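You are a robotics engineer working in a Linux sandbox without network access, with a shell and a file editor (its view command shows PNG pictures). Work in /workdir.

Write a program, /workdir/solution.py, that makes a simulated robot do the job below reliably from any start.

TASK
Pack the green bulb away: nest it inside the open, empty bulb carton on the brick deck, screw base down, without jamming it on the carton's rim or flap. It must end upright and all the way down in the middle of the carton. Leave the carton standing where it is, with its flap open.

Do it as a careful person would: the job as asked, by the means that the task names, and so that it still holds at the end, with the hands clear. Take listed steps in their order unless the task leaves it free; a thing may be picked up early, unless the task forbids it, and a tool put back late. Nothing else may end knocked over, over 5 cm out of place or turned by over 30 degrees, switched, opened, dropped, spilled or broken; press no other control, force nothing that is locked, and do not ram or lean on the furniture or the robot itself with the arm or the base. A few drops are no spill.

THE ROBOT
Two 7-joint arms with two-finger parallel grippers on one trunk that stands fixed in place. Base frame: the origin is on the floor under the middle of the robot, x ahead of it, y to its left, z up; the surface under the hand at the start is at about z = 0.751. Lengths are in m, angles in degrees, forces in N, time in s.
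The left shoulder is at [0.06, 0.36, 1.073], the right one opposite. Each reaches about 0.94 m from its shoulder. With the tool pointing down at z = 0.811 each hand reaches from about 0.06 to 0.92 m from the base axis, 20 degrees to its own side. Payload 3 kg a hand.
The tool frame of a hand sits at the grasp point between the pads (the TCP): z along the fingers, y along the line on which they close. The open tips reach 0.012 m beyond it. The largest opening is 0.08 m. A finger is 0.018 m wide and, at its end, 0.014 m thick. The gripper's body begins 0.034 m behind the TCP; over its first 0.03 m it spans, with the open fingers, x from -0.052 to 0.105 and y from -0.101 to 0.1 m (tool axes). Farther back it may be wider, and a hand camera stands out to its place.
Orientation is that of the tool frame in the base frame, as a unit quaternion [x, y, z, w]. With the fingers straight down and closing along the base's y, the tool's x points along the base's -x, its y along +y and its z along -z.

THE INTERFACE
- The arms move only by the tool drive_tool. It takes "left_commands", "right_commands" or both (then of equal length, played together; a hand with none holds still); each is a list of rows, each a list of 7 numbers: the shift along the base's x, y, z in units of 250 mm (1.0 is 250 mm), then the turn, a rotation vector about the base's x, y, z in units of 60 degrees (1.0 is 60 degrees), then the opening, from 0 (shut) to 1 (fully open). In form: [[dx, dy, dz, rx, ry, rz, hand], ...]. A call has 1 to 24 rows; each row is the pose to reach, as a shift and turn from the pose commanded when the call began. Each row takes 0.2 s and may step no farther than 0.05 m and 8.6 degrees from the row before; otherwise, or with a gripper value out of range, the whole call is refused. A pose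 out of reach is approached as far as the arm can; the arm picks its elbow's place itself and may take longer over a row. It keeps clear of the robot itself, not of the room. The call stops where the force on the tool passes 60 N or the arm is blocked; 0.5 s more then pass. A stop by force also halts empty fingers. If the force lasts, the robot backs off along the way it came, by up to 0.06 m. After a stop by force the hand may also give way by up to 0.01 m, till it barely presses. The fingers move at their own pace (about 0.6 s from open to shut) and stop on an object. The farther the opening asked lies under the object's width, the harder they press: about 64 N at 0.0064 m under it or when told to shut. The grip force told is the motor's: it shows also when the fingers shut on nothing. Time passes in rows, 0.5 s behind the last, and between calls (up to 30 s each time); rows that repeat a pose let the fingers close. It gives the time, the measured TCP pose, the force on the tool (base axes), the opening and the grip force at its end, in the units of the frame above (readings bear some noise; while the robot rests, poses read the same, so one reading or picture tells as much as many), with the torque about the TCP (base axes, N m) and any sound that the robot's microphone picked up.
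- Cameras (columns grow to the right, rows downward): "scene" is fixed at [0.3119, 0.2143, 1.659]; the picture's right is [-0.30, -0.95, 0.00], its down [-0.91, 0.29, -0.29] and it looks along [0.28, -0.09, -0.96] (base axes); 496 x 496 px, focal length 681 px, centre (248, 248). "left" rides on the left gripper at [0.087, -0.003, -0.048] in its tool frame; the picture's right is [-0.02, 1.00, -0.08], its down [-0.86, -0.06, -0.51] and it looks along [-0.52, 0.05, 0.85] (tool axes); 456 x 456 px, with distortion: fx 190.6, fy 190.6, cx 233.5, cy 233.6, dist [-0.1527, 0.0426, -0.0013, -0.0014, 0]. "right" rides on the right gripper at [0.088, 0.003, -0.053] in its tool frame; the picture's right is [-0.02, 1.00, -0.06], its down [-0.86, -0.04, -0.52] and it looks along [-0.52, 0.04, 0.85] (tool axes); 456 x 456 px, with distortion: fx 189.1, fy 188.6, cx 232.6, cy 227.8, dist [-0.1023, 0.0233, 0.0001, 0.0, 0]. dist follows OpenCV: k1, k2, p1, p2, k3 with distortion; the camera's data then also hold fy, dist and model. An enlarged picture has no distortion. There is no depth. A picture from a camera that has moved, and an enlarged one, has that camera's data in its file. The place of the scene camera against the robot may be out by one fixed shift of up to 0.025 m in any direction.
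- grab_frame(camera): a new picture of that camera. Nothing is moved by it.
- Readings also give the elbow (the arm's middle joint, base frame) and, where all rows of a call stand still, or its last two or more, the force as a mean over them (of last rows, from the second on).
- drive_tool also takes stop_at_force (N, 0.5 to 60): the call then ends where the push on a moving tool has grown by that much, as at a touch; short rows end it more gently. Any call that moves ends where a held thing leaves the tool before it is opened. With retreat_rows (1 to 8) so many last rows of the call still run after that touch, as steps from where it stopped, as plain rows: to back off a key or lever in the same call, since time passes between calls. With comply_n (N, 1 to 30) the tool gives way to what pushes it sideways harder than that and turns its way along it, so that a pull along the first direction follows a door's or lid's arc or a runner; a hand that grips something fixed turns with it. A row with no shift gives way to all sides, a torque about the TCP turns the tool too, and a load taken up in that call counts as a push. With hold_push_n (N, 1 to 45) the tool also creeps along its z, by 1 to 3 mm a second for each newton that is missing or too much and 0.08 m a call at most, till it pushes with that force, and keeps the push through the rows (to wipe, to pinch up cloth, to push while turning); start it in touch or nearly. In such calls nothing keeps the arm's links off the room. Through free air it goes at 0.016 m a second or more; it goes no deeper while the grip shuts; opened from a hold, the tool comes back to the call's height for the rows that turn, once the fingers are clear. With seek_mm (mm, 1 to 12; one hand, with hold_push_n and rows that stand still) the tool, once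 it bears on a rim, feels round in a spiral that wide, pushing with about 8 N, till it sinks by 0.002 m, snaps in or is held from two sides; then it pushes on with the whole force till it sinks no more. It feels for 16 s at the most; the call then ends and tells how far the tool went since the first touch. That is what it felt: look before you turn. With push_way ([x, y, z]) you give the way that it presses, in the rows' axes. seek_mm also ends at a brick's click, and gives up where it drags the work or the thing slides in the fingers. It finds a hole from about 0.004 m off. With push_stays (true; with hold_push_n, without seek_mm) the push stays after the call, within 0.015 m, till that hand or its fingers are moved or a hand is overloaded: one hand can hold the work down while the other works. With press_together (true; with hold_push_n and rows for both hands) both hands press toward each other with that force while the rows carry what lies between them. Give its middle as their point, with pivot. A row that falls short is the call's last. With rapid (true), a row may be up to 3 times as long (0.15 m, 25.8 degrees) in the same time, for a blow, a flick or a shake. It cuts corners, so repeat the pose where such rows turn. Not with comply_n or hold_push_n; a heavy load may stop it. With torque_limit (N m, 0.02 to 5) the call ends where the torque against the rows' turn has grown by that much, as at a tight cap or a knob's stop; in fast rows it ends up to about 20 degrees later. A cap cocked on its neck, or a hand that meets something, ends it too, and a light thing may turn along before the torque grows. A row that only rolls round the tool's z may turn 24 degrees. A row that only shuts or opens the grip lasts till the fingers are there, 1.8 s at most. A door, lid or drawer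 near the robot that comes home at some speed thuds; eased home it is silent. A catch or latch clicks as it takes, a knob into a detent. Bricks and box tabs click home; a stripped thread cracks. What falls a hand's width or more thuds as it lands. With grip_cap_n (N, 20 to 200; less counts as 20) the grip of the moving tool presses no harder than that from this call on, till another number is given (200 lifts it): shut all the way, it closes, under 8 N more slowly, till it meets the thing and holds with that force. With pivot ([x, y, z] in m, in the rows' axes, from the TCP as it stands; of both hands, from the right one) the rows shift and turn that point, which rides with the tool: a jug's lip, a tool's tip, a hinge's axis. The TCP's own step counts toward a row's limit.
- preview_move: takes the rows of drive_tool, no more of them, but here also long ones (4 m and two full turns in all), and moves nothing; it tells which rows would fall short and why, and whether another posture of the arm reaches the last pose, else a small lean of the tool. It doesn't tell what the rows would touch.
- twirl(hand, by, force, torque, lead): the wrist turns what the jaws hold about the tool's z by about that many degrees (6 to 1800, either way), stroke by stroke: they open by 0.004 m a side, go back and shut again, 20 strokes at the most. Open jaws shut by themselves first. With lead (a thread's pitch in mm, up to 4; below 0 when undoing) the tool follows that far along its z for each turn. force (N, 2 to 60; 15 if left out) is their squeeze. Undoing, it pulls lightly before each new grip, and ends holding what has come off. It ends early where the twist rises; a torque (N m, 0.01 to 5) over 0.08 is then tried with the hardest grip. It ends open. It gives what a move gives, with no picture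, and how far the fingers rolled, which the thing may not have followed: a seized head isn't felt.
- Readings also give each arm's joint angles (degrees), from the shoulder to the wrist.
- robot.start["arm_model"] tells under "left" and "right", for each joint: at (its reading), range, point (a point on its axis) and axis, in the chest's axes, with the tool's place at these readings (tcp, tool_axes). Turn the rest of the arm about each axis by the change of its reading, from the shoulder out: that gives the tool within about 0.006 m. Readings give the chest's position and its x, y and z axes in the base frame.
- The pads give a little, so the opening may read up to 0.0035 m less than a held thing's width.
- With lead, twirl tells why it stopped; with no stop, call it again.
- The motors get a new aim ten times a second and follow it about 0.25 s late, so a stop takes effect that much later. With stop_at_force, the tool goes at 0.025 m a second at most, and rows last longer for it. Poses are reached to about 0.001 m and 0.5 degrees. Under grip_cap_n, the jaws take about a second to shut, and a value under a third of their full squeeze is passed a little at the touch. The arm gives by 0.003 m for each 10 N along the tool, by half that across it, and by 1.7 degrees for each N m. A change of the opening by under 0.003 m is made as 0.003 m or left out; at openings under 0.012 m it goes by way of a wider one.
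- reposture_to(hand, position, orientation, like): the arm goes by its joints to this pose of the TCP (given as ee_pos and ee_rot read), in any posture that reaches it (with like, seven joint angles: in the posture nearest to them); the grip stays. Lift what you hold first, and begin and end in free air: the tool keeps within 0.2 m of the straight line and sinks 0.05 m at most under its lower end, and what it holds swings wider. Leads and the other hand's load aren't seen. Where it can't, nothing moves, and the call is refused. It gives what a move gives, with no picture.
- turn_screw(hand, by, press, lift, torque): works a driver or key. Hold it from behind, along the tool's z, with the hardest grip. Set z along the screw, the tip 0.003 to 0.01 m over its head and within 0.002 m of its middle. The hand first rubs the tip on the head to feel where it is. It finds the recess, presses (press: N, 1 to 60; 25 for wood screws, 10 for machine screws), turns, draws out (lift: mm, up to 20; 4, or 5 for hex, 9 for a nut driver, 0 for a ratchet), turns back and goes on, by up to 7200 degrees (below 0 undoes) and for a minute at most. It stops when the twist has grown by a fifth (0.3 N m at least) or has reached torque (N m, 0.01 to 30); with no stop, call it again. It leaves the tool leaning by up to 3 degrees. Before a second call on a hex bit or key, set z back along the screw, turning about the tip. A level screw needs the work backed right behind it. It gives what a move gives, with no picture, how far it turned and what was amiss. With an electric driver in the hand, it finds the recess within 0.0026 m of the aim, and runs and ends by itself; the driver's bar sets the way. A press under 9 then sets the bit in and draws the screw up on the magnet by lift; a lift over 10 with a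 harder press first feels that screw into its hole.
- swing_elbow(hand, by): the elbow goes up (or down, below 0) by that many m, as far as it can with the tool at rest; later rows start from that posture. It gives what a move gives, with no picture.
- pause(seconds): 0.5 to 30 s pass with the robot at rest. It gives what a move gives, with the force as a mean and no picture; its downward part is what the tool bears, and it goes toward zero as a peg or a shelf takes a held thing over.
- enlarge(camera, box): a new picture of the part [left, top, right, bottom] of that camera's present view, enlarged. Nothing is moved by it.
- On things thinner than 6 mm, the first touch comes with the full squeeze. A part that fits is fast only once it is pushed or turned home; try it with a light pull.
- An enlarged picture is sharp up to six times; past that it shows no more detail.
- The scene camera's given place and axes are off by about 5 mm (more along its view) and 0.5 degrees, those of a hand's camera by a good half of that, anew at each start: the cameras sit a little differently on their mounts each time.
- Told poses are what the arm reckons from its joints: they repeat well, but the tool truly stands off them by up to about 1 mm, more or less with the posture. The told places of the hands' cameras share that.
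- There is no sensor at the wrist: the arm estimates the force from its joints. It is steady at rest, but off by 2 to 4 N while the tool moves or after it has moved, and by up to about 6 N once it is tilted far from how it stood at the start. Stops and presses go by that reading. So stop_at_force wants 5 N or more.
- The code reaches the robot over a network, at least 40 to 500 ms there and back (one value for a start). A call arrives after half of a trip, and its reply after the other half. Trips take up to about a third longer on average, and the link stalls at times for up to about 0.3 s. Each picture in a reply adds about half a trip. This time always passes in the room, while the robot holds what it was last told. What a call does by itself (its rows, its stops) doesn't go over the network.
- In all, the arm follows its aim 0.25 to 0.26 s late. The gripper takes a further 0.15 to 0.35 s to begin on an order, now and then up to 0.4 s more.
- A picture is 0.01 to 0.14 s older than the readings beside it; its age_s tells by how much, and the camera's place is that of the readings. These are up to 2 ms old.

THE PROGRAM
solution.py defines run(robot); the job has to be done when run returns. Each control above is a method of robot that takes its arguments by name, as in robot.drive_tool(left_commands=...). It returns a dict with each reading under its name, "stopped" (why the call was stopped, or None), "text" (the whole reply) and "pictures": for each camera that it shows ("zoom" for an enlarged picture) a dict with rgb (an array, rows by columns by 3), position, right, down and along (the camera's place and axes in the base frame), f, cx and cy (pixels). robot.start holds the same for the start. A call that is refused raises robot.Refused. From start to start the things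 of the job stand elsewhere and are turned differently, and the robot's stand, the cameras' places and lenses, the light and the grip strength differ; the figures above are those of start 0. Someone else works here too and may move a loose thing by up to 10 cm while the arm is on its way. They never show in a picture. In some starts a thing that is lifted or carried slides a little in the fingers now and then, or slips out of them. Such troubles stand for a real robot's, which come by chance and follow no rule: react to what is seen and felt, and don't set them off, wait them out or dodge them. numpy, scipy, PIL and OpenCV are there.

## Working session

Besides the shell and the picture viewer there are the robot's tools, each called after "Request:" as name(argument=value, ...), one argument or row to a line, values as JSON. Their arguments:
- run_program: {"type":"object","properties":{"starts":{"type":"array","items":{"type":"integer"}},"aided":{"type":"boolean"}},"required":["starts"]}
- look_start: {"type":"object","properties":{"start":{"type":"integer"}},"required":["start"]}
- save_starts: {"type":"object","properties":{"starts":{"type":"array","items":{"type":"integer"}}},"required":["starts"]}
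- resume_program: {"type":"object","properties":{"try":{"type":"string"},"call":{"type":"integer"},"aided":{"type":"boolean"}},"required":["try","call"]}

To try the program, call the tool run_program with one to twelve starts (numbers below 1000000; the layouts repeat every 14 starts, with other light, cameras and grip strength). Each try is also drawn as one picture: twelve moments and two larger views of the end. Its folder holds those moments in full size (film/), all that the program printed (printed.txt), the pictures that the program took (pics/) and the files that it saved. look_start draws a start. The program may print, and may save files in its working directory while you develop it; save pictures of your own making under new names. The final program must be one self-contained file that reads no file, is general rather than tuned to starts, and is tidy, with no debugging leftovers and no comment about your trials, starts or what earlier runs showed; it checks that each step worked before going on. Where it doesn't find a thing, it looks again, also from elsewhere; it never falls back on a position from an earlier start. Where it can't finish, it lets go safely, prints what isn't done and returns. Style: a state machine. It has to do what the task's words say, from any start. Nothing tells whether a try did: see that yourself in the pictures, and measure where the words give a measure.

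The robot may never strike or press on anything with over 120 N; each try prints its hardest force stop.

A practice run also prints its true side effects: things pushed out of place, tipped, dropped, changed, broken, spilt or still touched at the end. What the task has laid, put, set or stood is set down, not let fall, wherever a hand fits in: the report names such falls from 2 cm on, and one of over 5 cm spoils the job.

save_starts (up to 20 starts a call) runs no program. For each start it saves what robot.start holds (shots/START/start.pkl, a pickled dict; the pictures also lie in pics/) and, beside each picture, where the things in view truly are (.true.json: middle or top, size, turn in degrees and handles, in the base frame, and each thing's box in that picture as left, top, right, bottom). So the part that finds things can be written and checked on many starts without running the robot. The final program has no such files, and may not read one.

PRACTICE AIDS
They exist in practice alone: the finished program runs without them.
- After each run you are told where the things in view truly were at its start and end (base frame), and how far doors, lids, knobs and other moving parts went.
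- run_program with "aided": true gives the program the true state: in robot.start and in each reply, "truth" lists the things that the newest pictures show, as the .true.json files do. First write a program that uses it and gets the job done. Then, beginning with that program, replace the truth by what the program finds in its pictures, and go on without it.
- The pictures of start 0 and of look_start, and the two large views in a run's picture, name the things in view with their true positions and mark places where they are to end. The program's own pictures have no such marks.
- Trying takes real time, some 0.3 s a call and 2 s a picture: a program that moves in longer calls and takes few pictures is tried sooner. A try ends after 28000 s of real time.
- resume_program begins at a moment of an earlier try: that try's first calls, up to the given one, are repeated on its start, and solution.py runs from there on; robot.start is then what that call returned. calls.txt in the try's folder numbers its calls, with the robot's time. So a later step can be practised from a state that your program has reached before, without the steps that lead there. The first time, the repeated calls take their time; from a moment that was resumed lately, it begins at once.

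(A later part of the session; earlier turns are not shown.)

Request:
run_program(
  starts=[0,2,4,6,7,12],
  aided=true,
)

```text
start 0: the program ran to its end; ended at 95 s after 71 calls; force stops 0; side effects: none; picture: runs/008_start0/film.png
truly, at the start (base frame, m): green bulb middle [0.585, 0.119, 0.804], turned 22.0 degrees; light bulb box middle [0.59, 0.258, 0.808], turned -77.0 degrees; bulb box lid middle [0.655, 0.273, 0.882], turned to 150.0 degrees (shut 0.0, open 150.0); red bulb middle [0.635, -0.163, 0.804], turned -97.0 degrees
truly, at the end (base frame, m): green bulb middle [0.591, 0.258, 0.806], turned -32.0 degrees; light bulb box middle [0.59, 0.258, 0.808], turned -77.0 degrees; bulb box lid middle [0.655, 0.273, 0.882], turned to 150.0 degrees (shut 0.0, open 150.0); test clamp lid middle [0.69, 0.461, 0.788], turned to -0.0 degrees (shut 0.0, open 100.0)
truly, parts that move: bulb box lid turns from 0 (shut) to 150 (open) degrees: 150 at the start, 150 to 150 on the way, 150 at the end; test clamp lid turns from 0 (shut) to 100 (open) degrees: -0 at the start, -0 to -0 on the way, -0 at the end
scenario bulb [0.05, -0.05]
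Done: the green bulb is down in the middle of the carton.
FB MB FC MC P A FB MB MC P A G C N R V 94.8

start 2: the program ran to its end; ended at 105 s after 56 calls; force stops 0; side effects: none; picture: runs/008_start2/film.png
truly, at the start (base frame, m): green bulb middle [0.628, 0.079, 0.822], turned -76.0 degrees; light bulb box middle [0.7, 0.253, 0.826], turned -19.0 degrees; red bulb middle [0.677, -0.206, 0.822], turned -84.0 degrees; bulb box lid middle [0.721, 0.314, 0.9], turned to 150.0 degrees (shut 0.0, open 150.0)
truly, at the end (base frame, m): green bulb middle [0.702, 0.253, 0.824], turned -19.0 degrees; light bulb box middle [0.7, 0.253, 0.826], turned -19.0 degrees; bulb box lid middle [0.721, 0.314, 0.9], turned to 150.0 degrees (shut 0.0, open 150.0); test clamp lid middle [0.567, 0.61, 0.807], turned to -0.0 degrees (shut 0.0, open 100.0); thin blue wire middle [1.056, 0.245, 0.778]; long red wire middle [1.046, 0.173, 0.782]; bright blue wire middle [1.078, 0.25, 0.78]
truly, parts that move: bulb box lid turns from 0 (shut) to 150 (open) degrees: 150 at the start, 150 to 150 on the way, 150 at the end; test clamp lid turns from 0 (shut) to 100 (open) degrees: -0 at the start, -0 to -0 on the way, -0 at the end
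scenario carton [-0.06, 0.05]
Done: the green bulb is down in the middle of the carton.
FB MB FC MC P A G C N MC C N R V 104.5

start 4: the program ran to its end; ended at 122 s after 84 calls; force stops 0; side effects: none; picture: runs/008_start4/film.png
truly, at the start (base frame, m): green bulb middle [0.58, -0.178, 0.77], turned -12.0 degrees; light bulb box middle [0.741, 0.151, 0.774], turned -106.0 degrees; bulb box lid middle [0.796, 0.135, 0.844], turned to 150.0 degrees (shut 0.0, open 150.0); red bulb middle [0.639, -0.39, 0.77], turned -89.0 degrees; test clamp lid middle [0.608, 0.431, 0.756], turned to -0.0 degrees (shut 0.0, open 100.0)
truly, at the end (base frame, m): green bulb middle [0.74, 0.152, 0.772], turned -14.0 degrees; light bulb box middle [0.741, 0.151, 0.774], turned -106.0 degrees; bulb box lid middle [0.796, 0.135, 0.844], turned to 150.0 degrees (shut 0.0, open 150.0); taped-off cord end middle [0.878, -0.038, 0.726], turned -117.0 degrees; thin blue wire middle [1.01, 0.069, 0.729]; long red wire middle [0.992, 0.008, 0.732]; bright blue wire middle [1.024, 0.072, 0.73]; short blue wire middle [1.035, 0.053, 0.734]; pale red wire middle [1.036, 0.057, 0.728]; ribbed cream lamp holder middle [1.078, 0.07, 0.738], turned 165.0 degrees; white lamp holder middle [1.086, 0.212, 0.747], turned -90.0 degrees; looped blue wire middle [1.048, 0.015, 0.723]; looped red wire middle [1.073, 0.047, 0.735]; red bulb middle [0.639, -0.39, 0.77], turned -89.0 degrees; lighter key middle [1.078, 0.161, 0.726], slid to -0.0 (shut 0.0, open 0.004); test clamp lid middle [0.608, 0.431, 0.756], turned to -0.0 degrees (shut 0.0, open 100.0)
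truly, parts that move: bulb box lid turns from 0 (shut) to 150 (open) degrees: 150 at the start, 150 to 150 on the way, 150 at the end; test clamp lid turns from 0 (shut) to 100 (open) degrees: -0 at the start, -0 to -0 on the way, -0 at the end; breaker switch turns from -28 (shut) to 28 (open) degrees: -28 at the start, -28 to -28 on the way, -28 at the end; lighter key slides from 0 (shut) to 4 (open) mm: -0 at the start, -0 to -0 on the way, -0 at the end
scenario drop [0.5, 0.15]
Done: the green bulb is down in the middle of the carton.
FB MB FC MC P A G C FB MB MC P A G C N R V 122.0

start 6: the program ran to its end; ended at 88 s after 54 calls; force stops 0; side effects: none; picture: runs/008_start6/film.png
truly, at the start (base frame, m): green bulb middle [0.557, 0.126, 0.811], turned -175.0 degrees; light bulb box middle [0.632, -0.136, 0.815], turned 98.0 degrees; bulb box lid middle [0.568, -0.145, 0.888], turned to 150.0 degrees (shut 0.0, open 150.0); red bulb middle [0.549, -0.301, 0.811], turned -90.0 degrees; test clamp lid middle [0.635, 0.465, 0.795], turned to -0.0 degrees (shut 0.0, open 100.0)
truly, at the end (base frame, m): green bulb middle [0.637, -0.135, 0.813], turned 174.0 degrees; light bulb box middle [0.634, -0.136, 0.815], turned 99.0 degrees; bulb box lid middle [0.571, -0.145, 0.888], turned to 150.0 degrees (shut 0.0, open 150.0); red bulb middle [0.549, -0.301, 0.811], turned -90.0 degrees
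truly, parts that move: bulb box lid turns from 0 (shut) to 150 (open) degrees: 150 at the start, 150 to 150 on the way, 150 at the end; test clamp lid turns from 0 (shut) to 100 (open) degrees: -0 at the start, -0 to -0 on the way, -0 at the end
scenario swing [10, 0.005, 0.003]
Done: the green bulb is down in the middle of the carton.
FB MB FC MC P A G C N R V 88.3

start 7: the program ran to its end; ended at 144 s after 85 calls; force stops 0; side effects: none; picture: runs/008_start7/film.png
truly, at the start (base frame, m): green bulb middle [0.563, -0.247, 0.693], turned 34.0 degrees; light bulb box middle [0.787, 0.139, 0.696], turned 53.0 degrees; bulb box lid middle [0.741, 0.175, 0.76], turned to 150.0 degrees (shut 0.0, open 150.0); red bulb middle [0.601, -0.397, 0.693], turned -96.0 degrees; test clamp lid middle [0.675, 0.416, 0.679], turned to -0.0 degrees (shut 0.0, open 100.0)
truly, at the end (base frame, m): green bulb middle [0.79, 0.139, 0.694], turned 71.0 degrees; light bulb box middle [0.787, 0.139, 0.696], turned 53.0 degrees; bulb box lid middle [0.741, 0.175, 0.76], turned to 150.0 degrees (shut 0.0, open 150.0); test clamp lid middle [0.675, 0.416, 0.679], turned to -0.0 degrees (shut 0.0, open 100.0); red bulb middle [0.601, -0.397, 0.693], turned -96.0 degrees; taped-off cord end middle [0.9, -0.08, 0.651], turned -129.0 degrees; blackened bulb middle [0.691, 0.518, 0.725], turned -96.0 degrees; red holder tail middle [0.566, -0.796, 0.652]; thin blue wire middle [1.032, -0.001, 0.655]; long red wire middle [1.007, -0.06, 0.658]; bright blue wire middle [1.046, 0.001, 0.657]; black lamp holder middle [0.491, -0.869, 0.665], turned -13.0 degrees; short blue wire middle [1.054, -0.021, 0.66]
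truly, parts that move: bulb box lid turns from 0 (shut) to 150 (open) degrees: 150 at the start, 150 to 150 on the way, 150 at the end; test clamp lid turns from 0 (shut) to 100 (open) degrees: -0 at the start, -0 to -0 on the way, -0 at the end; breaker switch turns from -28 (shut) to 28 (open) degrees: -28 at the start, -28 to -28 on the way, -28 at the end; lighter key slides from 0 (shut) to 4 (open) mm: -0 at the start, -0 to -0 on the way, -0 at the end
scenario relay [0.2]
Done: the green bulb is down in the middle of the carton.
FB MB FC MC P A G SD MB MC P A G C N R V 143.9

start 12: the program ran to its end; ended at 315 s after 183 calls; force stops 0; side effects: none; picture: runs/008_start12/film.png
truly, at the start (base frame, m): green bulb middle [0.773, -0.175, 0.809], turned 80.0 degrees; light bulb box middle [0.655, 0.064, 0.813], turned -59.0 degrees; bulb box lid middle [0.712, 0.098, 0.888], turned to 150.0 degrees (shut 0.0, open 150.0); red bulb middle [0.675, -0.36, 0.809], turned -93.0 degrees
truly, at the end (base frame, m): green bulb middle [0.734, -0.184, 0.782], turned 168.0 degrees; light bulb box middle [0.655, 0.064, 0.813], turned -60.0 degrees; red bulb middle [0.675, -0.36, 0.809], turned -93.0 degrees; bulb box lid middle [0.712, 0.098, 0.888], turned to 150.0 degrees (shut 0.0, open 150.0); taped-off cord end middle [0.958, -0.016, 0.76], turned 99.0 degrees; blackened bulb middle [0.705, 0.652, 0.847], turned -93.0 degrees; white banner offcut middle [1.028, -0.433, 0.757], its own corners [[0.859, -0.111, 0.757], [1.09, -0.77, 0.757], [1.149, -0.75, 0.757], [1.051, -0.201, 0.759]], 100% lying open; short blue wire end middle [1.092, -0.163, 0.758], turned -40.0 degrees; test clamp lid middle [0.695, 0.534, 0.794],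 turned to -0.0 degrees (shut 0.0, open 100.0)
truly, parts that move: bulb box lid turns from 0 (shut) to 150 (open) degrees: 150 at the start, 150 to 150 on the way, 150 at the end; test clamp lid turns from 0 (shut) to 100 (open) degrees: -0 at the start, -0 to -0 on the way, -0 at the end
scenario topple [150]
Not done: the green bulb is not packed away, as the step MEASURE_CARTON keeps being needed again.
FB MB FC MC P A G C FB MB MC P A G C N MC C N MC C N MC C N MC C N MC C N MC C N SD GU 314.6
```

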